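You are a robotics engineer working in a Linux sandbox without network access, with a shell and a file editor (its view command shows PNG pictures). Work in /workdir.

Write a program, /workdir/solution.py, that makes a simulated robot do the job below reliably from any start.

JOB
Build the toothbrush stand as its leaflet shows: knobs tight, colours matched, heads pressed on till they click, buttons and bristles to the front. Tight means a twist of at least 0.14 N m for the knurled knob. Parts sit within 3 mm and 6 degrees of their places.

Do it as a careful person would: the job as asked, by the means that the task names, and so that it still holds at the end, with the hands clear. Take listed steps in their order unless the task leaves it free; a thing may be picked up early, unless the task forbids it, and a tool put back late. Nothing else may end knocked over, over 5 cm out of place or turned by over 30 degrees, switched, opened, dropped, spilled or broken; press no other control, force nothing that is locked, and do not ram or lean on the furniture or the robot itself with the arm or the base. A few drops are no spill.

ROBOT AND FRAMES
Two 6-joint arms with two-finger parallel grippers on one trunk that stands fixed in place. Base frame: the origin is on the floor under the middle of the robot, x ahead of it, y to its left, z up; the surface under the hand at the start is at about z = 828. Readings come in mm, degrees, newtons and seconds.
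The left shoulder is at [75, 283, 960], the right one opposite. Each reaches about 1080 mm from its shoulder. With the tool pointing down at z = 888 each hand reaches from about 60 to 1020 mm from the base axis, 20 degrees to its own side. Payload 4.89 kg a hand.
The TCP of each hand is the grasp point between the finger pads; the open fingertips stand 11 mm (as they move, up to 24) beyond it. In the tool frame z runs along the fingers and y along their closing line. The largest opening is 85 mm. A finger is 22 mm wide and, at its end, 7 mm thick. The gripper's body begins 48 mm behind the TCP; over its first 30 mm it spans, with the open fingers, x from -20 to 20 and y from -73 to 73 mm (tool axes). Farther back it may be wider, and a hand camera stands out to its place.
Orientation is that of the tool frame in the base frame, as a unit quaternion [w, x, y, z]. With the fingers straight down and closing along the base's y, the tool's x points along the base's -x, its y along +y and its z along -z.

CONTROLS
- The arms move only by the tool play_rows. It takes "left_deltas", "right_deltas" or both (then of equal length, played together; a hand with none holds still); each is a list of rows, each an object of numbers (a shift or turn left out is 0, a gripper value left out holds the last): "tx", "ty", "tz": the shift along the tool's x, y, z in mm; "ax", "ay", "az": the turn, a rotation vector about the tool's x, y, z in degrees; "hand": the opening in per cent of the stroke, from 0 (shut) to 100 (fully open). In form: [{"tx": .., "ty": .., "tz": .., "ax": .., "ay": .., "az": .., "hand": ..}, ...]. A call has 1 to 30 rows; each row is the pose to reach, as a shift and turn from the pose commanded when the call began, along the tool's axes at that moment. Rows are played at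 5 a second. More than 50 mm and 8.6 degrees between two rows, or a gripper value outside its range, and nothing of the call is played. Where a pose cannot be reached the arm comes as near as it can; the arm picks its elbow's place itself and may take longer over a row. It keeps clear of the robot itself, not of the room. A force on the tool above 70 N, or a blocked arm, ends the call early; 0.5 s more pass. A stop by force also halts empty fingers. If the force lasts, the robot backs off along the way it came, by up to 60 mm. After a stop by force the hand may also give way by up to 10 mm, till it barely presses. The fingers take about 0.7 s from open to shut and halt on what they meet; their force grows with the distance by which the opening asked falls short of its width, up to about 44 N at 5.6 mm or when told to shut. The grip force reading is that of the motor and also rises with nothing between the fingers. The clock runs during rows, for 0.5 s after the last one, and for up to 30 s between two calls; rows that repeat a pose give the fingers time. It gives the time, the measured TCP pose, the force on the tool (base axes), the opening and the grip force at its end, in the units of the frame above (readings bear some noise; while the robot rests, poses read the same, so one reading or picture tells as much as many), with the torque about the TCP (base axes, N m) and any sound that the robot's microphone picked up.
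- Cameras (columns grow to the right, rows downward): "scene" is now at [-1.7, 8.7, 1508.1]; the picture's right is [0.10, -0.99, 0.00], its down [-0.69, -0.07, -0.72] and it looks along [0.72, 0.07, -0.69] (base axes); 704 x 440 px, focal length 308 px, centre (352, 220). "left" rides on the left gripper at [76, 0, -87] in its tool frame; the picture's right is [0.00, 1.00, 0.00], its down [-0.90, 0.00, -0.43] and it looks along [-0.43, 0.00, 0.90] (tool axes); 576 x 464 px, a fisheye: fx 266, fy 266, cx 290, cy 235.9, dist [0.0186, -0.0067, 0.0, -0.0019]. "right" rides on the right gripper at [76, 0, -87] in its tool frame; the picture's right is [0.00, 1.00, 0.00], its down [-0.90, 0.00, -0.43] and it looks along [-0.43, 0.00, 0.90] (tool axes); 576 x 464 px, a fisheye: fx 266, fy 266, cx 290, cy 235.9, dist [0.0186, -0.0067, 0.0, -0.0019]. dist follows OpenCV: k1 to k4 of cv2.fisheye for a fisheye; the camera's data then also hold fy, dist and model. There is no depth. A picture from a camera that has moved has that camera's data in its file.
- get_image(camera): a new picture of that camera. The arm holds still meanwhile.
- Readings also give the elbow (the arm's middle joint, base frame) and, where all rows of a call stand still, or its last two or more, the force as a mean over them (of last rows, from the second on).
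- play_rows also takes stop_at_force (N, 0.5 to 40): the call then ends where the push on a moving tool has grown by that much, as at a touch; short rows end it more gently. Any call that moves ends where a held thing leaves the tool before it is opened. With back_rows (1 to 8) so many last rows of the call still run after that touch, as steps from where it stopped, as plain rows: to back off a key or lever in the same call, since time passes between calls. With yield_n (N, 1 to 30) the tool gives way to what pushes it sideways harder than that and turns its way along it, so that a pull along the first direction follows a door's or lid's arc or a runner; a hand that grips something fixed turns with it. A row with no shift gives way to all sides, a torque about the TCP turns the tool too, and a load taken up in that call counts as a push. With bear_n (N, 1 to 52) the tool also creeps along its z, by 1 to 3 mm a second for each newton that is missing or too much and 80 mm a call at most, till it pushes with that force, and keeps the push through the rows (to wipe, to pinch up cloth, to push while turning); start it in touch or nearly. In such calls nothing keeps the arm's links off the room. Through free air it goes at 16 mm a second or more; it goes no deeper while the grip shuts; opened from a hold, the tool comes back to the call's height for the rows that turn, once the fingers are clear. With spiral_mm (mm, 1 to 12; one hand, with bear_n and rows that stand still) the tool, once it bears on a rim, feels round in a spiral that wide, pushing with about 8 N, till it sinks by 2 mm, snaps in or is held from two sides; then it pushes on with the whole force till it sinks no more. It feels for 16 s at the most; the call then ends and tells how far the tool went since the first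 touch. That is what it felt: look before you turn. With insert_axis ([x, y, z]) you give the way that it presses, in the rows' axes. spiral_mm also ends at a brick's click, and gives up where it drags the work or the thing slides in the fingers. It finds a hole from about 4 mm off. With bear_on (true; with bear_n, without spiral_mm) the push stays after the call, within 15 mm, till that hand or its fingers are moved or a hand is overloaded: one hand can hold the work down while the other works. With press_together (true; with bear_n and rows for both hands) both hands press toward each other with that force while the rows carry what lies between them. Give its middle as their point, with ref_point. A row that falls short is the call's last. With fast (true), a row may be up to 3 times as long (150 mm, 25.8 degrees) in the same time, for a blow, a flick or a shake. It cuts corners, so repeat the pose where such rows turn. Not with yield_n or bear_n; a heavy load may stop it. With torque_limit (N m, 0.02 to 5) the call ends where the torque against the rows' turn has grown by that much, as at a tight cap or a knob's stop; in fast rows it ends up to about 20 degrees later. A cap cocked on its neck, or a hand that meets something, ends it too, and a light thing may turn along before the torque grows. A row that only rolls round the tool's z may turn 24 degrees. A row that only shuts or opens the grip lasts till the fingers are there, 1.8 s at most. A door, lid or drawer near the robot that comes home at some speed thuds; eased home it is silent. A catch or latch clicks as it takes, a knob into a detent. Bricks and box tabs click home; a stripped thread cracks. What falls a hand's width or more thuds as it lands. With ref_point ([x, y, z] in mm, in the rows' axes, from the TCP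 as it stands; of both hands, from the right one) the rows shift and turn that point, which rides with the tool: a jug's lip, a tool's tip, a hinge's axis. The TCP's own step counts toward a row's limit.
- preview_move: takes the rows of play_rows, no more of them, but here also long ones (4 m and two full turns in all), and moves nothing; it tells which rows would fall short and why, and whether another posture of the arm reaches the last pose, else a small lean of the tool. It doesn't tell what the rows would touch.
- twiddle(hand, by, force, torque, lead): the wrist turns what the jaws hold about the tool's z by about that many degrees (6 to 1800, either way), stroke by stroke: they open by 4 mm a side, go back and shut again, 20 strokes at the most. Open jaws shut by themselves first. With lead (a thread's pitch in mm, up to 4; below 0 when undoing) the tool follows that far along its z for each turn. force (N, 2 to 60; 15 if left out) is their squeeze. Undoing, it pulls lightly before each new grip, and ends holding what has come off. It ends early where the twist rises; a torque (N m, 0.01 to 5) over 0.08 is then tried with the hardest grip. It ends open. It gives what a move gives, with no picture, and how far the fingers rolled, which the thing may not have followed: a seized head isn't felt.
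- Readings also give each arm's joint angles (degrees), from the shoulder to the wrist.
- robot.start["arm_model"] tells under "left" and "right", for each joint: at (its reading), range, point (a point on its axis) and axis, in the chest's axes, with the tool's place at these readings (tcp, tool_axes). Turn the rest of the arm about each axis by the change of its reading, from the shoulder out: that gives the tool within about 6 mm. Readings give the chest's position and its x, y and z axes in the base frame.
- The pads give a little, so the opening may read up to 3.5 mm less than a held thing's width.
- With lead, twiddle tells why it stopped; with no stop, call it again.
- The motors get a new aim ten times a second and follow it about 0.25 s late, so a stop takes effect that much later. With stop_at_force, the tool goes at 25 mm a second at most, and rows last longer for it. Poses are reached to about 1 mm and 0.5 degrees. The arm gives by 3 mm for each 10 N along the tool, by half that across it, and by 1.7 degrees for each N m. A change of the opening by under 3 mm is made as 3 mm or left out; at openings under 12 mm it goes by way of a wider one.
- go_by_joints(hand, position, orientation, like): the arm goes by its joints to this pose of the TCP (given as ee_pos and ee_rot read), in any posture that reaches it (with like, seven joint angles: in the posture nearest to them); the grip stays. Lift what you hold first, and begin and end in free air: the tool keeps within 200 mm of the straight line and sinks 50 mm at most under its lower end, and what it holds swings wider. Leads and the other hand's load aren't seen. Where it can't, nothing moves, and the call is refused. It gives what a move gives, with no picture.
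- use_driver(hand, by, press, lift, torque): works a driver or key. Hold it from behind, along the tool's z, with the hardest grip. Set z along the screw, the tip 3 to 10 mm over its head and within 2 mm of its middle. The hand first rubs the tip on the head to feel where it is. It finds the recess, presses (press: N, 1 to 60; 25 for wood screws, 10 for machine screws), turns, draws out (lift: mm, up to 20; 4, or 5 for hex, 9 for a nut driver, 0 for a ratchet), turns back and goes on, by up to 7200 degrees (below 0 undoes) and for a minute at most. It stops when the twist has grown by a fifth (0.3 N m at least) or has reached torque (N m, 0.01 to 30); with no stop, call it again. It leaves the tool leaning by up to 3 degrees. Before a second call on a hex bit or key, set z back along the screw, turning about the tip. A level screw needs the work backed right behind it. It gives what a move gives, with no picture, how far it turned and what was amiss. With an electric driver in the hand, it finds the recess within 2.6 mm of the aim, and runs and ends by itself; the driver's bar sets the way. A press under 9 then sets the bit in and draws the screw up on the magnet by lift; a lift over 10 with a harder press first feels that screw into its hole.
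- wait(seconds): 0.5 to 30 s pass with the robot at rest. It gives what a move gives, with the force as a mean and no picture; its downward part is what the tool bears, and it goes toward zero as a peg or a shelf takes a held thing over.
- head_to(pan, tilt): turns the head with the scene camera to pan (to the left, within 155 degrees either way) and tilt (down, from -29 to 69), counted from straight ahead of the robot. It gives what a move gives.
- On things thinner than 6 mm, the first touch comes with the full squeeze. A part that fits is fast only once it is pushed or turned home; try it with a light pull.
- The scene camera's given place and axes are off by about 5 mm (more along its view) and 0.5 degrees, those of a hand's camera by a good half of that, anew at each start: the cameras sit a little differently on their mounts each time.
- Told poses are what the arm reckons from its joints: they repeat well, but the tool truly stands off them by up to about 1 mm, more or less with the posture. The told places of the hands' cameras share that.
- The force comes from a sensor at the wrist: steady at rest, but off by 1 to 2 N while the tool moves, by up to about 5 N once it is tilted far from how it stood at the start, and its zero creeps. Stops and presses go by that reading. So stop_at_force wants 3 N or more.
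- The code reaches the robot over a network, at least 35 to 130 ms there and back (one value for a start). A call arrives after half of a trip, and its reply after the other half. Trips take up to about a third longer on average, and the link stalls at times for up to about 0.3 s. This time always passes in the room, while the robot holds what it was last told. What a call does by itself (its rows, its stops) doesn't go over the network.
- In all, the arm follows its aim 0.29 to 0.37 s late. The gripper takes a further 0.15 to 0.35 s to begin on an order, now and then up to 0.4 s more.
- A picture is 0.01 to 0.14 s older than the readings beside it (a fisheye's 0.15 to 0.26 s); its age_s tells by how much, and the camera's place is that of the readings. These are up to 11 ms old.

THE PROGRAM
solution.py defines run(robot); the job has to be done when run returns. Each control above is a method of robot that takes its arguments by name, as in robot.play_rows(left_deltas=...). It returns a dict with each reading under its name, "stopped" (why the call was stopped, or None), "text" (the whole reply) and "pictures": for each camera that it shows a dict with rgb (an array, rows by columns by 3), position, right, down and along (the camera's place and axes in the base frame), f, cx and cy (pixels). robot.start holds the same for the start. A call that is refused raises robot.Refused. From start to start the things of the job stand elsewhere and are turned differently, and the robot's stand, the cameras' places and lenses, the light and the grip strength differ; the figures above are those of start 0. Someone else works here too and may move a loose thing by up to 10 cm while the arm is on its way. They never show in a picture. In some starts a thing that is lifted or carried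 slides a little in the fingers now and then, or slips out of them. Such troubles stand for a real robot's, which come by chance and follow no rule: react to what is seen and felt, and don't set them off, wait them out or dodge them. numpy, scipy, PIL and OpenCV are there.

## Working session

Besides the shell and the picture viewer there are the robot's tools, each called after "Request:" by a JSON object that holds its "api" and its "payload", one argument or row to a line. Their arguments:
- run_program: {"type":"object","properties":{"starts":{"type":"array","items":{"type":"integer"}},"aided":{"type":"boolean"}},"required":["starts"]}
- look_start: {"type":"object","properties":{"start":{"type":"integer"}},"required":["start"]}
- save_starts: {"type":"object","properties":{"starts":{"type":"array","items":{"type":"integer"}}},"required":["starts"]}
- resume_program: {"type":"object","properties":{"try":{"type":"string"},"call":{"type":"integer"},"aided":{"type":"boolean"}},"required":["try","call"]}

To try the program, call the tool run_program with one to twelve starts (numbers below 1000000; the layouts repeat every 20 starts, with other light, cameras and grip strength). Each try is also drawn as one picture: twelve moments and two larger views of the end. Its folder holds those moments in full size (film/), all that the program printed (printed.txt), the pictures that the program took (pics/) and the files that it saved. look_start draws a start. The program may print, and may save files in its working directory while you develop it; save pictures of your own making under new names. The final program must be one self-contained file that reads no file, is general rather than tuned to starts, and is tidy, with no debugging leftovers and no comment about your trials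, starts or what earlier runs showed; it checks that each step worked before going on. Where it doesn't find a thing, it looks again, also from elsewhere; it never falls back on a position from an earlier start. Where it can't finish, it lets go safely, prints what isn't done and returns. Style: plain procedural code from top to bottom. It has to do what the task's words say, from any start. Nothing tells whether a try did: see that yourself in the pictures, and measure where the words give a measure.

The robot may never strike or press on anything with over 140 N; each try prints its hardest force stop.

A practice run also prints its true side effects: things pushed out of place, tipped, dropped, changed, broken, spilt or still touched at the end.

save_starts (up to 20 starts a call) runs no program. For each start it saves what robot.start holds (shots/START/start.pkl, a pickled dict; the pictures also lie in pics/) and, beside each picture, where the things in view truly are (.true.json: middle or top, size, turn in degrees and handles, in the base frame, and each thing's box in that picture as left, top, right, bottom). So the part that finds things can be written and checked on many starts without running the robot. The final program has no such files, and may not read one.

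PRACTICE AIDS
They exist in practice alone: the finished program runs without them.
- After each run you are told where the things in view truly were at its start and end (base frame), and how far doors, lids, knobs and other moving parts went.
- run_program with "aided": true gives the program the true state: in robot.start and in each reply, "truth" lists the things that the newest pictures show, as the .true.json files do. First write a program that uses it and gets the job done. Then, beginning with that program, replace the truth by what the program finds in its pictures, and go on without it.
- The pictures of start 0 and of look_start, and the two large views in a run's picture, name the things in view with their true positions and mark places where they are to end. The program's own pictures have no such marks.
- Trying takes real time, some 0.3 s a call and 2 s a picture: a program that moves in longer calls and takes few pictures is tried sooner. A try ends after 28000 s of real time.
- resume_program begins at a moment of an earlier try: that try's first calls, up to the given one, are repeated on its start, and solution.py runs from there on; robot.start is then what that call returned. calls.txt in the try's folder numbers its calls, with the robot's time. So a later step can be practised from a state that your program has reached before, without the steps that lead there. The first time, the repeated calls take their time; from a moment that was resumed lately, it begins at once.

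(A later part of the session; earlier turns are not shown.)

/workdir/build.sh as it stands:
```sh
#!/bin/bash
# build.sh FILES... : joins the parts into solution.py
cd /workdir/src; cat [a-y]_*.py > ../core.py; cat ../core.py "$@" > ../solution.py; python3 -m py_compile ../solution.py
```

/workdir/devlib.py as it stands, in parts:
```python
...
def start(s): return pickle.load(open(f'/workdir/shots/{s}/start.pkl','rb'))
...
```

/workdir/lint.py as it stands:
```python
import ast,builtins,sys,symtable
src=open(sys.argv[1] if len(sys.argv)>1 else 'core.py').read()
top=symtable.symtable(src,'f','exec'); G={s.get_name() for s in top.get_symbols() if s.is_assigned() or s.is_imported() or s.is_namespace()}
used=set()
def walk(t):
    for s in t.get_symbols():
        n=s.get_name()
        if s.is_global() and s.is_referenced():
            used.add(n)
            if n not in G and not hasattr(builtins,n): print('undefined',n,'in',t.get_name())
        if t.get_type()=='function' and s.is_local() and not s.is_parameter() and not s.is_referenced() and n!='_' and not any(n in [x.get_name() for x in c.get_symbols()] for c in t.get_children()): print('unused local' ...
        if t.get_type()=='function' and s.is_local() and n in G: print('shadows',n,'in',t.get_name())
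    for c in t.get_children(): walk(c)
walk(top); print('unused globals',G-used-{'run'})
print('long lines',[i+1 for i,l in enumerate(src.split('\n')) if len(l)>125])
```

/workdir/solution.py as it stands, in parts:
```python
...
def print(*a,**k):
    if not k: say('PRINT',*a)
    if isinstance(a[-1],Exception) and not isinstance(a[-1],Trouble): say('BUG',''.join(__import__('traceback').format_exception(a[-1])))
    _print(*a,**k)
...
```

Request:
{"api": "run_program", "payload": {
  "starts": [285,286,287,288,289,290,291,292,293,294,295,296],
  "aided": true
}}

```text
start 285: the program ran to its end; ended at 849 s after 367 calls; force stops 0; side effects: none; picture: runs/052_start285/film.png
truly, at the start (base frame, mm): toothbrush stand base middle [764.0, 83.0, 876.0], turned 80.0 degrees; spacer tube middle [689.0, 491.0, 859.0], turned -87.0 degrees; spacer tube middle [758.0, 470.0, 859.0], turned 120.0 degrees; bamboo rack plate middle [813.0, 408.0, 850.0], turned -87.0 degrees; rinsing beaker middle [694.0, 362.0, 874.0], turned 88.0 degrees; blue brush handle middle [814.0, -271.0, 907.0], turned -90.0 degrees; pink brush handle middle [814.0, -147.0, 907.0], turned -90.0 degrees; green brush handle middle [814.0, -333.0, 907.0], turned -90.0 degrees; orange brush handle middle [814.0, -209.0, 907.0], turned -90.0 degrees; knurled knob middle [692.0, 431.0, 841.0], turned -87.0 degrees; knurled knob middle [739.0, 429.0, 841.0], turned -105.0 degrees; blue brush head middle [717.0, -209.0, 866.0], turned -90.0 degrees; pink brush head middle [717.0, -333.0, 866.0], turned -90.0 degrees; green brush head middle [717.0, -147.0, 866.0], turned -90.0 degrees; orange brush head middle [717.0, -271.0, 866.0], turned -90.0 degrees
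truly, at the end (base frame, mm): toothbrush stand base middle [764.0, 83.0, 876.0], turned 81.0 degrees; spacer tube middle [741.0, -57.0, 877.0], turned -103.0 degrees; spacer tube middle [775.0, 151.0, 877.0], turned 121.0 degrees; bamboo rack plate middle [758.0, 47.0, 909.0], turned -99.0 degrees; rinsing beaker middle [784.0, 204.0, 892.0], turned 43.0 degrees; blue brush handle middle [746.0, -19.0, 925.0], turned 81.0 degrees; pink brush handle middle [753.0, 25.0, 925.0], turned 81.0 degrees; green brush handle middle [762.0, 69.0, 925.0], turned 81.0 degrees; orange brush handle middle [769.0, 114.0, 925.0], turned 80.0 degrees; knurled knob middle [740.0, -58.0, 922.0], turned -57.0 degrees; knurled knob middle [775.0, 152.0, 922.0], turned -107.0 degrees; blue brush head middle [748.0, -20.0, 1014.0], turned 81.0 degrees; pink brush head middle [755.0, 25.0, 1014.0], turned 81.0 degrees; green brush head middle [764.0, 69.0, 1014.0], turned 81.0 degrees; orange brush head middle [771.0, 114.0, 1014.0], turned 80.0 degrees
The stand is built.

start 286: the program ran to its end; ended at 808 s after 345 calls; force stops 0; side effects: none; picture: runs/052_start286/film.png
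truly, at the start (base frame, mm): toothbrush stand base middle [717.0, 39.0, 876.0], turned 61.0 degrees; spacer tube middle [644.0, 333.0, 859.0], turned 118.0 degrees; spacer tube middle [626.0, 415.0, 859.0], turned -129.0 degrees; bamboo rack plate middle [779.0, 350.0, 850.0], turned -90.0 degrees; rinsing beaker middle [646.0, 272.0, 874.0], turned -174.0 degrees; blue brush handle middle [774.0, -343.0, 907.0], turned -92.0 degrees; pink brush handle middle [778.0, -219.0, 907.0], turned -92.0 degrees; green brush handle middle [772.0, -405.0, 907.0], turned -92.0 degrees; orange brush handle middle [776.0, -281.0, 907.0], turned -92.0 degrees; knurled knob middle [659.0, 380.0, 841.0], turned -90.0 degrees; knurled knob middle [714.0, 380.0, 841.0], turned -90.0 degrees; blue brush head middle [679.0, -278.0, 866.0], turned -92.0 degrees; pink brush head middle [675.0, -402.0, 866.0], turned -92.0 degrees; green brush head middle [681.0, -216.0, 866.0], turned -92.0 degrees; orange brush head middle [677.0, -340.0, 866.0], turned -92.0 degrees; toothbrush tray middle [725.0, -310.0, 841.0], turned -92.0 degrees
truly, at the end (base frame, mm): toothbrush stand base middle [717.0, 38.0, 876.0], turned 61.0 degrees; spacer tube middle [751.0, 100.0, 877.0], turned 59.0 degrees; spacer tube middle [650.0, -87.0, 877.0], turned -134.0 degrees; bamboo rack plate middle [700.0, 6.0, 909.0], turned -118.0 degrees; rinsing beaker middle [776.0, 145.0, 892.0], turned -176.0 degrees; blue brush handle middle [667.0, -53.0, 925.0], turned 63.0 degrees; pink brush handle middle [689.0, -14.0, 925.0], turned 62.0 degrees; green brush handle middle [710.0, 26.0, 925.0], turned 62.0 degrees; orange brush handle middle [732.0, 65.0, 925.0], turned 62.0 degrees; knurled knob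 middle [649.0, -87.0, 922.0], turned -107.0 degrees; knurled knob middle [750.0, 100.0, 922.0], turned -92.0 degrees; blue brush head middle [669.0, -54.0, 1014.0], turned 62.0 degrees; pink brush head middle [690.0, -15.0, 1014.0], turned 62.0 degrees; green brush head middle [712.0, 25.0, 1014.0], turned 61.0 degrees; orange brush head middle [733.0, 64.0, 1014.0], turned 62.0 degrees
The stand is built.

start 287: the program ran to its end; ended at 798 s after 352 calls; force stops 0; side effects: none; picture: runs/052_start287/film.png
truly, at the start (base frame, mm): toothbrush stand base middle [654.0, 28.0, 876.0], turned -95.0 degrees; spacer tube middle [655.0, 314.0, 859.0], turned 103.0 degrees; spacer tube middle [612.0, 459.0, 859.0], turned 119.0 degrees; bamboo rack plate middle [728.0, 347.0, 850.0], turned -93.0 degrees; rinsing beaker middle [600.0, 257.0, 874.0], turned 23.0 degrees; blue brush handle middle [726.0, -323.0, 907.0], turned -89.0 degrees; pink brush handle middle [724.0, -199.0, 907.0], turned -89.0 degrees; green brush handle middle [727.0, -385.0, 907.0], turned -89.0 degrees; orange brush handle middle [725.0, -261.0, 907.0], turned -89.0 degrees; knurled knob middle [619.0, 391.0, 841.0], turned -164.0 degrees; knurled knob middle [669.0, 399.0, 841.0], turned 5.0 degrees; blue brush head middle [628.0, -263.0, 866.0], turned -89.0 degrees; pink brush head middle [630.0, -387.0, 866.0], turned -89.0 degrees; green brush head middle [627.0, -201.0, 866.0], turned -89.0 degrees; orange brush head middle [629.0, -325.0, 866.0], turned -89.0 degrees; stand parts tray middle [663.0, 350.0, 837.0], turned -93.0 degrees
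truly, at the end (base frame, mm): toothbrush stand base middle [655.0, 28.0, 876.0], turned -95.0 degrees; spacer tube middle [667.0, 170.0, 877.0], turned 103.0 degrees; spacer tube middle [649.0, -42.0, 877.0], turned 161.0 degrees; bamboo rack plate middle [659.0, 64.0, 909.0], turned -95.0 degrees; rinsing beaker middle [645.0, -94.0, 892.0], turned 53.0 degrees; blue brush handle middle [664.0, 131.0, 925.0], turned -96.0 degrees; pink brush handle middle [661.0, 87.0, 925.0], turned -95.0 degrees; green brush handle middle [656.0, 41.0, 925.0], turned -95.0 degrees; orange brush handle middle [653.0, -4.0, 925.0], turned -94.0 degrees; knurled knob middle [649.0, -41.0, 922.0], turned -165.0 degrees; knurled knob middle [667.0, 170.0, 922.0], turned -11.0 degrees; blue brush head middle [662.0, 131.0, 1014.0], turned -95.0 degrees; pink brush head middle [659.0, 87.0, 1014.0], turned -95.0 degrees; green brush head middle [654.0, 41.0, 1014.0], turned -95.0 degrees; orange brush head middle [652.0, -3.0, 1014.0], turned -95.0 degrees; stand parts tray middle [663.0, 350.0, 837.0], turned -93.0 degrees
The stand is built.

start 288: the program ran to its end; ended at 804 s after 358 calls; force stops 0; side effects: none; picture: runs/052_start288/film.png
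truly, at the start (base frame, mm): toothbrush stand base middle [658.0, -12.0, 876.0], turned -87.0 degrees; spacer tube middle [593.0, 428.0, 859.0], turned 13.0 degrees; spacer tube middle [586.0, 298.0, 859.0], turned 62.0 degrees; bamboo rack plate middle [730.0, 320.0, 850.0], turned -85.0 degrees; rinsing beaker middle [633.0, 233.0, 874.0], turned -14.0 degrees; blue brush handle middle [702.0, -382.0, 907.0], turned -96.0 degrees; pink brush handle middle [716.0, -259.0, 907.0], turned -96.0 degrees; green brush handle middle [696.0, -444.0, 907.0], turned -96.0 degrees; orange brush handle middle [709.0, -321.0, 907.0], turned -96.0 degrees; knurled knob middle [608.0, 340.0, 841.0], turned -85.0 degrees; knurled knob middle [663.0, 345.0, 841.0], turned -85.0 degrees; blue brush head middle [612.0, -310.0, 866.0], turned -96.0 degrees; pink brush head middle [599.0, -433.0, 866.0], turned -96.0 degrees; green brush head middle [619.0, -248.0, 866.0], turned -96.0 degrees; orange brush head middle [606.0, -372.0, 866.0], turned -96.0 degrees; stand parts tray middle [666.0, 315.0, 837.0], turned -85.0 degrees
truly, at the end (base frame, mm): toothbrush stand base middle [658.0, -11.0, 876.0], turned -87.0 degrees; spacer tube middle [651.0, 131.0, 877.0], turned 60.0 degrees; spacer tube middle [662.0, -81.0, 877.0], turned 63.0 degrees; bamboo rack plate middle [656.0, 25.0, 909.0], turned -87.0 degrees; rinsing beaker middle [664.0, -134.0, 892.0], turned 31.0 degrees; blue brush handle middle [653.0, 93.0, 925.0], turned -87.0 degrees; pink brush handle middle [655.0, 48.0, 925.0], turned -87.0 degrees; green brush handle middle [658.0, 3.0, 925.0], turned -85.0 degrees; orange brush handle middle [660.0, -42.0, 925.0], turned -87.0 degrees; knurled knob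 middle [662.0, -81.0, 922.0], turned -103.0 degrees; knurled knob middle [651.0, 131.0, 922.0], turned -86.0 degrees; blue brush head middle [651.0, 93.0, 1014.0], turned -87.0 degrees; pink brush head middle [653.0, 48.0, 1014.0], turned -87.0 degrees; green brush head middle [656.0, 2.0, 1014.0], turned -87.0 degrees; orange brush head middle [658.0, -42.0, 1014.0], turned -87.0 degrees; toothbrush tray middle [656.0, -346.0, 841.0], turned -96.0 degrees
The stand is built.

start 289: the program ran to its end; ended at 797 s after 358 calls; force stops 0; side effects: none; picture: runs/052_start289/film.png
truly, at the start (base frame, mm): toothbrush stand base middle [678.0, 32.0, 876.0], turned -91.0 degrees; spacer tube middle [674.0, 419.0, 859.0], turned 31.0 degrees; spacer tube middle [626.0, 422.0, 859.0], turned -143.0 degrees; bamboo rack plate middle [779.0, 350.0, 850.0], turned -90.0 degrees; rinsing beaker middle [666.0, 314.0, 874.0], turned -9.0 degrees; blue brush handle middle [743.0, -330.0, 907.0], turned -89.0 degrees; pink brush handle middle [740.0, -206.0, 907.0], turned -89.0 degrees; green brush handle middle [744.0, -392.0, 907.0], turned -89.0 degrees; orange brush handle middle [741.0, -268.0, 907.0], turned -89.0 degrees; knurled knob middle [659.0, 380.0, 841.0], turned -90.0 degrees; knurled knob middle [714.0, 380.0, 841.0], turned -90.0 degrees; blue brush head middle [644.0, -270.0, 866.0], turned -89.0 degrees; pink brush head middle [648.0, -394.0, 866.0], turned -89.0 degrees; green brush head middle [643.0, -208.0, 866.0], turned -89.0 degrees; orange brush head middle [646.0, -332.0, 866.0], turned -89.0 degrees; stand parts tray middle [714.0, 350.0, 837.0], turned -90.0 degrees
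truly, at the end (base frame, mm): toothbrush stand base middle [678.0, 32.0, 876.0], turned -91.0 degrees; spacer tube middle [681.0, 173.0, 877.0], turned 34.0 degrees; spacer tube middle [677.0, -39.0, 877.0], turned -135.0 degrees; bamboo rack plate middle [679.0, 67.0, 909.0], turned -91.0 degrees; rinsing beaker middle [676.0, -91.0, 892.0], turned 21.0 degrees; blue brush handle middle [680.0, 134.0, 925.0], turned -91.0 degrees; pink brush handle middle [680.0, 90.0, 925.0], turned -91.0 degrees; green brush handle middle [679.0, 45.0, 925.0], turned -91.0 degrees; orange brush handle middle [678.0, 0.0, 925.0], turned -92.0 degrees; knurled knob middle [677.0, -38.0, 922.0], turned -62.0 degrees; knurled knob middle [681.0, 174.0, 922.0], turned -89.0 degrees; blue brush head middle [678.0, 135.0, 1014.0], turned -91.0 degrees; pink brush head middle [678.0, 90.0, 1014.0], turned -91.0 degrees; green brush head middle [677.0, 45.0, 1014.0], turned -92.0 degrees; orange brush head middle [676.0, 0.0, 1014.0], turned -91.0 degrees
The stand is built.

start 290: the program ran to its end; ended at 789 s after 344 calls; force stops 0; side effects: none; picture: runs/052_start290/film.png
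truly, at the start (base frame, mm): toothbrush stand base middle [697.0, 88.0, 876.0], turned -90.0 degrees; spacer tube middle [623.0, 465.0, 859.0], turned -120.0 degrees; spacer tube middle [716.0, 520.0, 859.0], turned 86.0 degrees; bamboo rack plate middle [775.0, 403.0, 850.0], turned -90.0 degrees; rinsing beaker middle [679.0, 312.0, 874.0], turned 40.0 degrees; blue brush handle middle [763.0, -291.0, 907.0], turned -95.0 degrees; pink brush handle middle [773.0, -167.0, 907.0], turned -95.0 degrees; green brush handle middle [757.0, -352.0, 907.0], turned -95.0 degrees; orange brush handle middle [768.0, -229.0, 907.0], turned -95.0 degrees; knurled knob middle [655.0, 433.0, 841.0], turned -90.0 degrees; knurled knob middle [710.0, 433.0, 841.0], turned -90.0 degrees; blue brush head middle [671.0, -221.0, 866.0], turned -95.0 degrees; pink brush head middle [661.0, -344.0, 866.0], turned -95.0 degrees; green brush head middle [676.0, -159.0, 866.0], turned -95.0 degrees; orange brush head middle [666.0, -283.0, 866.0], turned -95.0 degrees; stand parts tray middle [710.0, 403.0, 837.0], turned -90.0 degrees
truly, at the end (base frame, mm): toothbrush stand base middle [697.0, 89.0, 876.0], turned -91.0 degrees; spacer tube middle [699.0, 230.0, 877.0], turned -138.0 degrees; spacer tube middle [696.0, 18.0, 877.0], turned 27.0 degrees; bamboo rack plate middle [698.0, 125.0, 909.0], turned -91.0 degrees; rinsing beaker middle [696.0, -34.0, 892.0], turned 70.0 degrees; blue brush handle middle [699.0, 192.0, 925.0], turned -91.0 degrees; pink brush handle middle [699.0, 147.0, 925.0], turned -91.0 degrees; green brush handle middle [698.0, 102.0, 925.0], turned -91.0 degrees; orange brush handle middle [697.0, 56.0, 925.0], turned -91.0 degrees; knurled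 knob middle [696.0, 19.0, 922.0], turned -96.0 degrees; knurled knob middle [699.0, 231.0, 922.0], turned -91.0 degrees; blue brush head middle [697.0, 192.0, 1014.0], turned -91.0 degrees; pink brush head middle [697.0, 147.0, 1015.0], turned -91.0 degrees; green brush head middle [696.0, 102.0, 1014.0], turned -91.0 degrees; orange brush head middle [695.0, 57.0, 1014.0], turned -91.0 degrees
The stand is built.

start 291: the program ran to its end; ended at 781 s after 346 calls; force stops 0; side effects: none; picture: runs/052_start291/film.png
truly, at the start (base frame, mm): toothbrush stand base middle [775.0, -31.0, 876.0], turned -92.0 degrees; spacer tube middle [680.0, 395.0, 859.0], turned -86.0 degrees; spacer tube middle [730.0, 406.0, 859.0], turned 13.0 degrees; bamboo rack plate middle [826.0, 289.0, 850.0], turned -94.0 degrees; rinsing beaker middle [726.0, 232.0, 874.0], turned -94.0 degrees; blue brush handle middle [811.0, -399.0, 907.0], turned -90.0 degrees; pink brush handle middle [812.0, -275.0, 907.0], turned -90.0 degrees; green brush handle middle [811.0, -461.0, 907.0], turned -90.0 degrees; orange brush handle middle [811.0, -337.0, 907.0], turned -90.0 degrees; knurled knob middle [709.0, 328.0, 841.0], turned -94.0 degrees; knurled knob middle [764.0, 324.0, 841.0], turned -94.0 degrees; blue brush head middle [714.0, -336.0, 866.0], turned -90.0 degrees; pink brush head middle [714.0, -460.0, 866.0], turned -90.0 degrees; green brush head middle [715.0, -274.0, 866.0], turned -90.0 degrees; orange brush head middle [714.0, -398.0, 866.0], turned -90.0 degrees; toothbrush tray middle [761.0, -368.0, 841.0], turned -90.0 degrees
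truly, at the end (base frame, mm): toothbrush stand base middle [775.0, -31.0, 876.0], turned -92.0 degrees; spacer tube middle [773.0, -100.0, 877.0], turned -90.0 degrees; spacer tube middle [780.0, 111.0, 877.0], turned 43.0 degrees; bamboo rack plate middle [777.0, 6.0, 909.0], turned -92.0 degrees; rinsing beaker middle [771.0, -153.0, 892.0], turned -64.0 degrees; blue brush handle middle [779.0, 73.0, 925.0], turned -92.0 degrees; pink brush handle middle [777.0, 28.0, 925.0], turned -92.0 degrees; green brush handle middle [776.0, -18.0, 925.0], turned -89.0 degrees; orange brush handle middle [774.0, -62.0, 925.0], turned -92.0 degrees; knurled knob middle [773.0, -101.0, 922.0], turned -96.0 degrees; knurled knob middle [780.0, 111.0, 922.0], turned -94.0 degrees; blue brush head middle [777.0, 73.0, 1014.0], turned -92.0 degrees; pink brush head middle [775.0, 29.0, 1014.0], turned -92.0 degrees; green brush head middle [774.0, -18.0, 1014.0], turned -92.0 degrees; orange brush head middle [772.0, -62.0, 1014.0], turned -92.0 degrees
The stand is built.

start 292: the program ran to its end; ended at 767 s after 327 calls; force stops 0; side effects: none; picture: runs/052_start292/film.png
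truly, at the start (base frame, mm): toothbrush stand base middle [643.0, 29.0, 876.0], turned -84.0 degrees; spacer tube middle [599.0, 323.0, 859.0], turned 39.0 degrees; spacer tube middle [625.0, 284.0, 859.0], turned 123.0 degrees; bamboo rack plate middle [685.0, 343.0, 850.0], turned -94.0 degrees; rinsing beaker middle [555.0, 261.0, 874.0], turned 151.0 degrees; blue brush handle middle [671.0, -329.0, 907.0], turned -90.0 degrees; pink brush handle middle [671.0, -205.0, 907.0], turned -90.0 degrees; green brush handle middle [670.0, -391.0, 907.0], turned -90.0 degrees; orange brush handle middle [671.0, -267.0, 907.0], turned -90.0 degrees; knurled knob middle [568.0, 382.0, 841.0], turned -94.0 degrees; knurled knob middle [623.0, 378.0, 841.0], turned -94.0 degrees; blue brush head middle [574.0, -267.0, 866.0], turned -90.0 degrees; pink brush head middle [573.0, -391.0, 866.0], turned -90.0 degrees; green brush head middle [574.0, -205.0, 866.0], turned -90.0 degrees; orange brush head middle [574.0, -329.0, 866.0], turned -90.0 degrees; toothbrush tray middle [621.0, -298.0, 841.0], turned -90.0 degrees
truly, at the end (base frame, mm): toothbrush stand base middle [643.0, 30.0, 876.0], turned -84.0 degrees; spacer tube middle [650.0, -40.0, 877.0], turned 40.0 degrees; spacer tube middle [628.0, 171.0, 877.0], turned 122.0 degrees; bamboo rack plate middle [639.0, 66.0, 909.0], turned -84.0 degrees; rinsing beaker middle [657.0, -92.0, 892.0], turned -163.0 degrees; blue brush handle middle [632.0, 132.0, 925.0], turned -83.0 degrees; pink brush handle middle [636.0, 88.0, 925.0], turned -84.0 degrees; green brush handle middle [642.0, 43.0, 925.0], turned -84.0 degrees; orange brush handle middle [647.0, -2.0, 925.0], turned -84.0 degrees; knurled knob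 middle [650.0, -40.0, 922.0], turned -98.0 degrees; knurled knob middle [628.0, 171.0, 922.0], turned -92.0 degrees; blue brush head middle [630.0, 132.0, 1014.0], turned -84.0 degrees; pink brush head middle [635.0, 88.0, 1014.0], turned -84.0 degrees; green brush head middle [640.0, 43.0, 1014.0], turned -83.0 degrees; orange brush head middle [645.0, -2.0, 1014.0], turned -84.0 degrees; stand parts tray middle [620.0, 348.0, 837.0], turned -94.0 degrees
The stand is built.

start 293: the program ran to its end; ended at 975 s after 487 calls; force stops 0; side effects: none; picture: runs/052_start293/film.png
truly, at the start (base frame, mm): toothbrush stand base middle [738.0, 121.0, 876.0], turned -86.0 degrees; spacer tube middle [647.0, 439.0, 859.0], turned 85.0 degrees; spacer tube middle [632.0, 546.0, 860.0], turned 157.0 degrees; bamboo rack plate middle [795.0, 460.0, 850.0], turned -90.0 degrees; rinsing beaker middle [690.0, 365.0, 874.0], turned -132.0 degrees; blue brush handle middle [748.0, -241.0, 907.0], turned -94.0 degrees; pink brush handle middle [756.0, -117.0, 907.0], turned -94.0 degrees; green brush handle middle [745.0, -303.0, 907.0], turned -94.0 degrees; orange brush handle middle [752.0, -179.0, 907.0], turned -94.0 degrees; knurled knob middle [675.0, 490.0, 841.0], turned -90.0 degrees; knurled knob middle [730.0, 490.0, 841.0], turned -90.0 degrees; blue brush head middle [656.0, -173.0, 866.0], turned -94.0 degrees; pink brush head middle [648.0, -297.0, 866.0], turned -94.0 degrees; green brush head middle [659.0, -111.0, 866.0], turned -94.0 degrees; orange brush head middle [652.0, -235.0, 866.0], turned -94.0 degrees; toothbrush tray middle [700.0, -207.0, 841.0], turned -94.0 degrees
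truly, at the end (base frame, mm): toothbrush stand base middle [739.0, 122.0, 876.0], turned -86.0 degrees; spacer tube middle [730.0, 264.0, 877.0], turned 84.0 degrees; spacer tube middle [744.0, 52.0, 877.0], turned 160.0 degrees; bamboo rack plate middle [736.0, 158.0, 909.0], turned -87.0 degrees; rinsing beaker middle [746.0, -1.0, 892.0], turned -85.0 degrees; blue brush handle middle [733.0, 225.0, 925.0], turned -86.0 degrees; pink brush handle middle [736.0, 180.0, 925.0], turned -87.0 degrees; green brush handle middle [738.0, 136.0, 925.0], turned -87.0 degrees; orange brush handle middle [741.0, 91.0, 925.0], turned -87.0 degrees; knurled knob middle [744.0, 52.0, 922.0], turned -89.0 degrees; knurled knob middle [729.0, 263.0, 922.0], turned -88.0 degrees; blue brush head middle [731.0, 225.0, 1014.0], turned -87.0 degrees; pink brush head middle [734.0, 179.0, 1014.0], turned -87.0 degrees; green brush head middle [736.0, 136.0, 1014.0], turned -87.0 degrees; orange brush head middle [739.0, 90.0, 1014.0], turned -86.0 degrees
The stand is built.

start 294: the program ran to its end; ended at 786 s after 357 calls; force stops 0; side effects: none; picture: runs/052_start294/film.png
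truly, at the start (base frame, mm): toothbrush stand base middle [667.0, 31.0, 876.0], turned -101.0 degrees; spacer tube middle [588.0, 278.0, 859.0], turned -157.0 degrees; spacer tube middle [621.0, 439.0, 859.0], turned -12.0 degrees; bamboo rack plate middle [743.0, 356.0, 850.0], turned -92.0 degrees; rinsing beaker middle [646.0, 294.0, 874.0], turned -92.0 degrees; blue brush handle middle [714.0, -321.0, 907.0], turned -90.0 degrees; pink brush handle middle [714.0, -197.0, 907.0], turned -90.0 degrees; green brush handle middle [714.0, -383.0, 907.0], turned -90.0 degrees; orange brush handle middle [714.0, -259.0, 907.0], turned -90.0 degrees; knurled knob middle [606.0, 390.0, 841.0], turned -96.0 degrees; knurled knob middle [679.0, 388.0, 841.0], turned -92.0 degrees; blue brush head middle [617.0, -259.0, 866.0], turned -90.0 degrees; pink brush head middle [617.0, -383.0, 866.0], turned -90.0 degrees; green brush head middle [617.0, -197.0, 866.0], turned -90.0 degrees; orange brush head middle [617.0, -321.0, 866.0], turned -90.0 degrees; stand parts tray middle [678.0, 358.0, 837.0], turned -92.0 degrees
truly, at the end (base frame, mm): toothbrush stand base middle [667.0, 31.0, 876.0], turned -101.0 degrees; spacer tube middle [654.0, -38.0, 877.0], turned -161.0 degrees; spacer tube middle [694.0, 170.0, 877.0], turned -4.0 degrees; bamboo rack plate middle [674.0, 66.0, 909.0], turned -101.0 degrees; rinsing beaker middle [643.0, -90.0, 892.0], turned -63.0 degrees; blue brush handle middle [688.0, 132.0, 925.0], turned -101.0 degrees; pink brush handle middle [679.0, 88.0, 925.0], turned -101.0 degrees; green brush handle middle [671.0, 44.0, 925.0], turned -101.0 degrees; orange brush handle middle [662.0, -1.0, 925.0], turned -101.0 degrees;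 knurled knob middle [654.0, -38.0, 922.0], turned -100.0 degrees; knurled knob middle [694.0, 170.0, 922.0], turned -89.0 degrees; blue brush head middle [686.0, 132.0, 1014.0], turned -101.0 degrees; pink brush head middle [677.0, 89.0, 1014.0], turned -102.0 degrees; green brush head middle [669.0, 44.0, 1014.0], turned -101.0 degrees; orange brush head middle [660.0, 0.0, 1014.0], turned -101.0 degrees; stand parts tray middle [678.0, 358.0, 837.0], turned -92.0 degrees
The stand is built.

start 295: the program ran to its end; ended at 849 s after 390 calls; force stops 0; side effects: none; picture: runs/052_start295/film.png
truly, at the start (base frame, mm): toothbrush stand base middle [679.0, 28.0, 876.0], turned -87.0 degrees; spacer tube middle [569.0, 345.0, 859.0], turned 95.0 degrees; spacer tube middle [586.0, 460.0, 859.0], turned 166.0 degrees; bamboo rack plate middle [717.0, 345.0, 850.0], turned -94.0 degrees; rinsing beaker middle [646.0, 278.0, 874.0], turned -94.0 degrees; blue brush handle middle [714.0, -321.0, 907.0], turned -90.0 degrees; pink brush handle middle [714.0, -197.0, 907.0], turned -90.0 degrees; green brush handle middle [714.0, -383.0, 907.0], turned -90.0 degrees; orange brush handle middle [714.0, -259.0, 907.0], turned -90.0 degrees; knurled knob middle [599.0, 383.0, 841.0], turned -94.0 degrees; knurled knob middle [654.0, 379.0, 841.0], turned -94.0 degrees; blue brush head middle [617.0, -259.0, 866.0], turned -90.0 degrees; pink brush head middle [617.0, -383.0, 866.0], turned -90.0 degrees; green brush head middle [617.0, -197.0, 866.0], turned -90.0 degrees; orange brush head middle [617.0, -321.0, 866.0], turned -90.0 degrees; stand parts tray middle [652.0, 349.0, 837.0], turned -94.0 degrees
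truly, at the end (base frame, mm): toothbrush stand base middle [679.0, 26.0, 876.0], turned -87.0 degrees; spacer tube middle [682.0, -43.0, 877.0], turned 88.0 degrees; spacer tube middle [671.0, 169.0, 877.0], turned 169.0 degrees; bamboo rack plate middle [677.0, 62.0, 909.0], turned -87.0 degrees; rinsing beaker middle [685.0, -96.0, 892.0], turned -50.0 degrees; blue brush handle middle [673.0, 129.0, 925.0], turned -86.0 degrees; pink brush handle middle [676.0, 84.0, 925.0], turned -87.0 degrees; green brush handle middle [678.0, 40.0, 925.0], turned -87.0 degrees; orange brush handle middle [680.0, -5.0, 925.0], turned -87.0 degrees; knurled knob middle [682.0, -44.0, 922.0], turned -99.0 degrees; knurled knob middle [671.0, 168.0, 922.0], turned -95.0 degrees; blue brush head middle [671.0, 129.0, 1014.0], turned -87.0 degrees; pink brush head middle [674.0, 84.0, 1014.0], turned -87.0 degrees; green brush head middle [677.0, 40.0, 1014.0], turned -87.0 degrees; orange brush head middle [678.0, -5.0, 1014.0], turned -87.0 degrees; stand parts tray middle [652.0, 349.0, 837.0], turned -94.0 degrees
Mishap: the knob is not where it was
The stand is built.

start 296: the program ran to its end; ended at 926 s after 423 calls; force stops 0; side effects: none; picture: runs/052_start296/film.png
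truly, at the start (base frame, mm): toothbrush stand base middle [741.0, 22.0, 876.0], turned -87.0 degrees; spacer tube middle [691.0, 348.0, 859.0], turned -90.0 degrees; spacer tube middle [658.0, 464.0, 859.0], turned 14.0 degrees; bamboo rack plate middle [744.0, 352.0, 850.0], turned -92.0 degrees; rinsing beaker middle [647.0, 291.0, 874.0], turned -92.0 degrees; blue brush handle middle [714.0, -321.0, 907.0], turned -90.0 degrees; pink brush handle middle [714.0, -197.0, 907.0], turned -90.0 degrees; green brush handle middle [714.0, -383.0, 907.0], turned -90.0 degrees; orange brush handle middle [714.0, -259.0, 907.0], turned -90.0 degrees; knurled knob middle [625.0, 386.0, 841.0], turned -92.0 degrees; knurled knob middle [680.0, 385.0, 841.0], turned -92.0 degrees; blue brush head middle [617.0, -259.0, 866.0], turned -90.0 degrees; pink brush head middle [617.0, -383.0, 866.0], turned -90.0 degrees; green brush head middle [617.0, -197.0, 866.0], turned -90.0 degrees; orange brush head middle [617.0, -321.0, 866.0], turned -90.0 degrees; toothbrush tray middle [664.0, -290.0, 841.0], turned -90.0 degrees
truly, at the end (base frame, mm): toothbrush stand base middle [741.0, 22.0, 876.0], turned -87.0 degrees; spacer tube middle [745.0, -48.0, 877.0], turned -89.0 degrees; spacer tube middle [733.0, 164.0, 877.0], turned 3.0 degrees; bamboo rack plate middle [739.0, 59.0, 909.0], turned -87.0 degrees; rinsing beaker middle [748.0, -100.0, 892.0], turned -49.0 degrees; blue brush handle middle [736.0, 126.0, 925.0], turned -87.0 degrees; pink brush handle middle [739.0, 81.0, 925.0], turned -87.0 degrees; green brush handle middle [741.0, 36.0, 925.0], turned -87.0 degrees; orange brush handle middle [743.0, -8.0, 925.0], turned -87.0 degrees; knurled knob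 middle [745.0, -47.0, 922.0], turned -98.0 degrees; knurled knob middle [734.0, 164.0, 922.0], turned -91.0 degrees; blue brush head middle [735.0, 126.0, 1014.0], turned -87.0 degrees; pink brush head middle [737.0, 81.0, 1014.0], turned -87.0 degrees; green brush head middle [739.0, 36.0, 1014.0], turned -87.0 degrees; orange brush head middle [741.0, -9.0, 1014.0], turned -88.0 degrees; stand parts tray middle [679.0, 355.0, 837.0], turned -92.0 degrees
Mishap: the right hand was stopped: stopped in row 30 (right hand): the held thing left the tool; the commanded pose is now the measured one
The stand is built.
```

```bash
cd /workdir; grep -c BUG runs/052_*/out.txt | tr '\n' ' '; echo; grep -h -i "hardest" runs/052_*/printed.txt | head -3; for s in 293 295 296; do echo == $s; grep "PRINT\|RECOVER\|examined\|INSTALL" runs/052_start$s/out.txt | grep -A3 -B1 "PRINT Mis" | cut -c1-170; done; echo; grep -h "twiddled" runs/052_*/out.txt | awk '{print $NF}' | tr -d ']' | sort -n | tr '\n' ' '; echo; grep -h "> twiddle" runs/052_start285/out.txt | cut -c1-330; echo MOCK; sed -n '/INSTALL beaker/,$p' /tmp/mock/out7.txt | grep "PRINT\|plan\|INSTALL\|PINCH" | cut -c1-150 | head -30
```

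```text
runs/052_start285/out.txt:0 runs/052_start286/out.txt:0 runs/052_start287/out.txt:0 runs/052_start288/out.txt:0 runs/052_start289/out.txt:0 runs/052_start290/out.txt:0 runs/052_start291/out.txt:0 runs/052_start292/out.txt:0 runs/052_start293/out.txt:0 runs/052_start294/out.txt:0 runs/052_start295/out.txt:0 runs/052_start296/out.txt:0 
== 293
== 295
 328.0 INSTALL knob 106.0 cpu 10
 332.3 PRINT Mishap: the knob is not where it was
 332.3 RECOVER [599.5, 383.2, 894.2, -0.3, -0.1] F=[0.4, 0.4, -0.4] op=40.0
 368.5  examined True err [0.7, -0.2, 0.4] yaw 7.0 lean 0.0/0 [0.0, -0.0, 1.0]
 494.2 INSTALL blue handle -67.5 cpu 13
== 296
 659.9 INSTALL pink head -22.5 cpu 24
 681.6 PRINT Mishap: the right hand was stopped: stopped in row 30 (right hand): the held thing left the tool; the commanded pose is now the measured one
 681.6 RECOVER [658.7, 80.6, 940.4, 2.1, -10.3] F=[-1.4, -0.3, 0.6] op=0.0
 717.3  examined True err [3.4, -0.9, -2.2] yaw 179.8 lean 95.5/94 [-0.99, -0.03, -0.1]
 774.8  examined True err [1.1, 0.7, -0.3] yaw 1.1 lean 0.0/0 [0.0, 0.0, 1.0]

-0.03 -0.03 -0.02 -0.02 -0.01 -0.01 -0.01 -0.01 -0.01 -0.01 -0.01 -0.01 0.0 0.0 0.0 0.0 0.0 0.0 0.01 0.01 0.01 0.01 0.01 0.03 
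 289.5     > twiddle ['fingers rolled: 273.0', 'strokes: 4', 'stopped: the twist at the wrist rose to the torque asked for']
 430.7     > twiddle ['fingers rolled: 278.0', 'strokes: 4', 'stopped: the twist at the wrist rose to the torque asked for']
MOCK
 373.0 INSTALL beaker 159.0 cpu 37
 373.0  plan None
 373.0  plan None
 373.0  plan None
 373.0  plan None
 373.0 PRINT Mishap: there is no way to take the beaker
 385.0  plan None
 385.0  plan None
 385.0  plan None
 385.0  plan None
 385.0 PRINT Mishap: there is no way to take the beaker
 396.0  plan None
 396.0  plan None
 396.0  plan None
 396.0  plan None
 396.0 PRINT Mishap: there is no way to take the beaker
 407.0  plan None
 407.0  plan None
 407.0  plan None
 407.0  plan None
 407.0 PRINT Mishap: there is no way to take the beaker
 418.0  plan None
 418.0  plan None
 418.0  plan None
 418.0  plan None
 418.0 PRINT Mishap: there is no way to take the beaker
 429.0  plan None
 429.0  plan None
 429.0  plan None
 429.0  plan None
```

View /workdir/runs/052_start296/film.png

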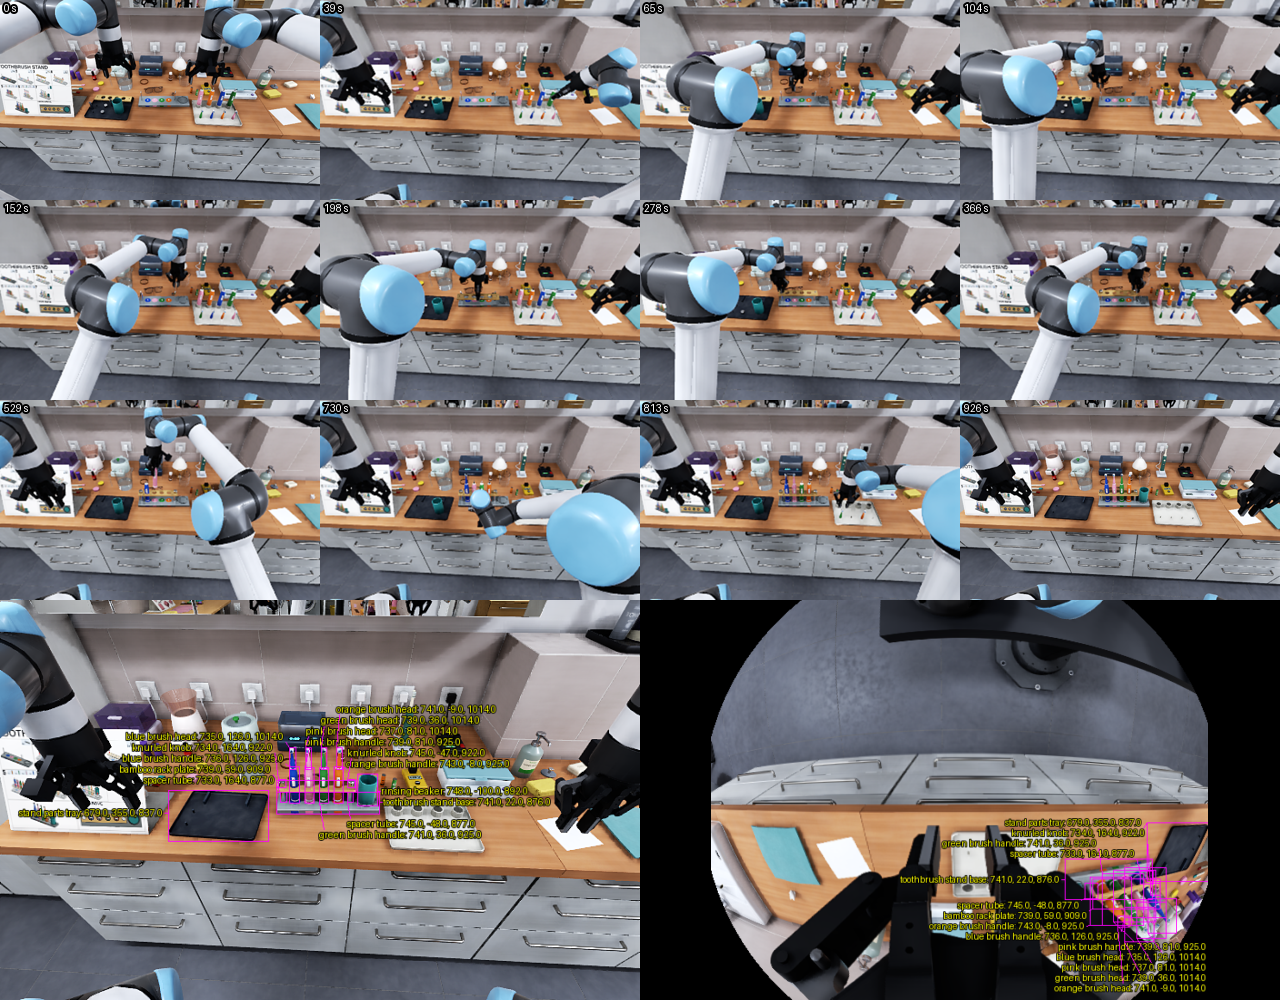

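```bash
cd /workdir && sed -n '1,/^def find_edges/p' src/d_see.py; tail -32 src/d_see.py; cat src/z_none.py | od -c | head -3
```

```text
# ---------------------------------------------------------------- pictures

def make_view(picture):
    axes = np.stack([picture["right"], picture["down"], picture["along"]], 1)
    rgb = picture["rgb"].astype(np.float32) / 255
    view = {"rgb": rgb, "told": (np.array(picture["position"], float), axes),
            "focal": np.array([picture["f"], picture.get("fy", picture["f"])]),
            "centre": np.array([picture["cx"], picture["cy"]]),
            "dist": picture["dist"] if picture.get("model") == "fisheye" else None,
            "free": np.ones(rgb.shape[:2], np.float32)}
    return mounted(view, np.zeros(6))


def mounted(view, error):
    """The view with its camera shifted and turned on its mount by the given error."""
    place, axes = view["told"]
    return dict(view, place=place + axes @ error[:3],
                axes=axes @ Rotation.from_rotvec(error[3:], degrees=True).as_matrix())


def project(view, points):
    local = (np.asarray(points) - view["place"]) @ view["axes"]
    if view["dist"] is None:
        scale = 1 / np.maximum(local[..., 2], 1e-3)
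    else:
        radius = np.hypot(local[..., 0], local[..., 1]) + 1e-9
        angle = np.minimum(np.arctan2(radius, local[..., 2]), 1.6)
        scale = angle * np.polyval(np.r_[view["dist"][::-1], 1], angle ** 2) / radius
    return view["centre"] + view["focal"] * local[..., :2] * scale[..., None]


def sample(view, points, layer="rgb"):
    """What the picture, or its layer of a named colour, shows at a grid (rows by columns by 3) of points."""
    if layer not in view:
        view[layer] = shade(view["rgb"], layer).astype(np.float32)
    pixels = project(view, points).astype(np.float32)
    mode = cv2.INTER_CUBIC if layer == "rgb" else cv2.INTER_LINEAR
    return cv2.remap(view[layer], pixels[..., 0], pixels[..., 1], mode)


def cover(view, centres, radii):
    """Marks the pixels that the given balls hide."""
    ranges = np.linalg.norm(centres - view["place"], axis=1)
    for pixel, radius, distance in zip(project(view, centres), radii, ranges):
        if distance > 1.5 * radius:
            size = view["focal"][0] * np.arcsin(radius / distance)
            cv2.circle(view["free"], (int(pixel[0]), int(pixel[1])), int(size + 1), 0.0, -1)


def hand_view(hand, picture):
    view = mounted(make_view(picture), state["mount"][hand])
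    view["tool"] = place, axes = measured(hand)
    rows, columns = np.indices(view["free"].shape)
    view["free"][np.hypot(columns - view["centre"][0], rows - view["centre"][1]) > 1.06 * view["focal"][0]] = 0
    balls = gripper_shape(opening_of(hand))
    balls = balls[balls[:, 0] < 40]
    cover(view, place + balls[:, :3] @ axes.T, balls[:, 3])
    return view


def look(camera):
    picture = state["robot"].get_image(camera=camera)["pictures"][camera]
    return make_view(picture) if camera == "scene" else hand_view(camera, picture)


def level_grid(centre, half_x, half_y, cell):
    """Points of a level plane; rows run along x and columns along y."""
    x, y = np.meshgrid(np.arange(-half_x, half_x + cell / 2, cell),
                       np.arange(-half_y, half_y + cell / 2, cell), indexing="ij")
    return np.stack([x, y, 0 * x], -1) + centre


def shade(rgb, name):
    """From 0 to 1: how well the pixels fit a named colour."""
    hue, saturation, value = np.moveaxis(cv2.cvtColor(np.clip(rgb, 1e-3, 1).astype(np.float32), cv2.COLOR_RGB2HSV), -1, 0)
    if name == "black":
        return np.clip((0.24 - value) / 0.08, 0, 1)
    if name == "grey":
        return np.clip((0.32 - saturation) / 0.1, 0, 1) * np.clip((value - 0.15) / 0.06, 0, 1)
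    if name == "white":
        return np.clip((0.30 - saturation) / 0.1, 0, 1) * np.clip((value - 0.40) / 0.15, 0, 1)
    middle, tolerance, least, drift = HUES[name]
    glare = np.clip((value - 0.9) / 0.08, 0, 1)
    middle, tolerance = middle + glare * drift / 2, tolerance + glare * abs(drift) / 2
    least = least - glare * (0.03 + 0.26 * least)  # glare also bleaches colours
    if name == "orange":  # wood in the shade comes close to it
        least = least + 0.3 * np.maximum(0.7 - value, 0)
    return (np.clip((tolerance - np.abs(wrap(hue - middle))) / 4 + 0.5, 0, 1)
            * np.clip((saturation - least) / 0.1 + 0.5, 0, 1) * np.clip((value - 0.06) / 0.05, 0, 1))


def smooth(layer, sigma):
    return cv2.GaussianBlur(layer.astype(np.float32), (0, 0), sigma)


def match(grid, probes, yaws):
    """Finds a pattern on a level grid. A probe is (layer, along, across); returns place, yaw, mean."""
    cell = grid[1, 0, 0] - grid[0, 0, 0]
    pad = int(max(np.hypot(along, across) for _, along, across in probes) / cell) + 2
    padded = {id(layer): np.pad(layer, pad) for layer, _, _ in probes}
    rows, columns = grid.shape[:2]
    best = (None, 0.0, -np.inf)
    for yaw in yaws:
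        total = np.zeros((rows, columns), np.float32)
        for layer, along, across in probes:
            i, j = np.round((along * heading(yaw) + across * heading(yaw + 90))[:2] / cell).astype(int) + pad
            total += padded[id(layer)][i:i + rows, j:j + columns]
        if total.max() / len(probes) > best[2]:
            best = (grid.reshape(-1, 3)[total.argmax()].copy(), float(yaw), total.max() / len(probes))
    return best


# ---------------------------------------------------------------- fitting outlines
# An outline is a list of strands: (points, tangents, outward, colour inside, colour outside or None).
# Inside, "dark" stands for anything darker than what lies outside, and None for anything unlike it.

EDGE_BLEED = 0.5  # by how much a coloured shape may look swollen or shrunk


def circle(centre, radius, count, axes=np.eye(3)):
    """Points, tangents and outward directions of a circle about the third of the axes."""
    angles = np.arange(count) * 2 * np.pi / count
    outward = np.outer(np.cos(angles), axes[:, 0]) + np.outer(np.sin(angles), axes[:, 1])
    return centre + radius * outward, np.cross(axes[:, 2], outward), outward


def find_edges(view, strand, reach):
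    base["colours"] = known or [max(COLOURS, key=lambda name: colours[name][i, j]) for i, j in spots]
    return base if score > 0.6 and len(set(base["colours"])) == 4 else None


def fit_mount(hand, views):
    """Finds how the camera sits on its mount, and where the base is, from views of the discs."""
    base, error = dict(state["base"]), state["mount"][hand]
    for reaches in ((8, 4, 2), (3, 1.5)):
        seen = []
        for view in views:
            view = mounted(view, error)
            for along, colour in zip(DISCS, base["colours"]):
                centre, _, _, count = fit_outline(
                    [view], lambda view, at, axes: [disc_outline(at, colour)],
                    base["at"] + along * heading(base["yaw"]), np.eye(3), (20, 20, 10, 0, 0, 0), reaches)
                if count > 32:
                    seen.append((view, along, project(view, centre)))
        if len(seen) < 2.5 * len(views):
            return False

        def misses(q):
            pixels = [project(mounted(view, q[4:]), q[:3] + along * heading(q[3])) - pixel
                      for view, along, pixel in seen]
            return np.r_[np.ravel(pixels), q[4:7] * 0.1, q[7:] * 1.0]

        fit = least_squares(misses, np.r_[base["at"], base["yaw"], error], loss="soft_l1", f_scale=0.3)
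        base["at"], base["yaw"], error = fit.x[:3], fit.x[3], fit.x[4:]
    if np.percentile(np.abs(fit.fun), 90) > 0.7:
        return False
    state["mount"][hand] = error
    state.update(base=base, table=base["at"][2] - BASE_THICK)
    return True
0000000  \n
0000001
```

```bash
cd /workdir && ./build.sh z_none.py && wc -l solution.py && grep -n -i "open(\|pickle\|truth\|debug\|start [0-9]\|trial\|TODO\|DEV\|import " solution.py; grep -n "print(" solution.py; python lint.py | grep -v "unused local\|shadows"; tail -c 300 solution.py | od -c | tail -3; md5sum solution.py
```

```text
2258 solution.py
6:import itertools
7:import re
9:import cv2
10:import numpy as np
11:from scipy.ndimage import maximum_filter
12:from scipy.optimize import least_squares
13:from scipy.spatial.transform import Rotation
1350:            print("Looking elsewhere:", trouble)
2180:            print("Mishap:", trouble)
2255:            print("Stopped:", trouble)
2257:    print("Not done: " + ", ".join(missing) if missing else "The stand is built.")
unused globals set()
long lines []
0000420   l   s   e       "   T   h   e       s   t   a   n   d       i
0000440   s       b   u   i   l   t   .   "   )  \n  \n
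0000454
1245d716cf85f18857f288d79162cf54  solution.py
```

```bash
cd /workdir && md5sum solution.py && wc -l solution.py && cat build.sh && cat -A src/z_none.py z_none.py 2>/dev/null | head; grep -n '"white"\|"tool"' solution.py; tail -c 300 solution.py | cat -A | tail -8; python3 - <<'E'
import re
s=open('/workdir/solution.py').read()
for m in re.finditer(r'\n{4,}',s):
    print(s[:m.start()].count('\n')+1, repr(s[m.end():m.end()+60]))
E
```

```text
1245d716cf85f18857f288d79162cf54  solution.py
2258 solution.py
#!/bin/bash
# build.sh FILES... : joins the parts into solution.py
cd /workdir/src; cat [a-y]_*.py > ../core.py; cat ../core.py "$@" > ../solution.py; python3 -m py_compile ../solution.py
$
465:    view["tool"] = place, axes = measured(hand)
493:    if name == "white":
  except Exception as trouble:  # whatever went wrong, the hands are to be left empty and clear$
            print("Stopped:", trouble)$
    missing = [name_of(part) for part in state["parts"] if not part.get("done")]$
    print("Not done: " + ", ".join(missing) if missing else "The stand is built.")$
$
```

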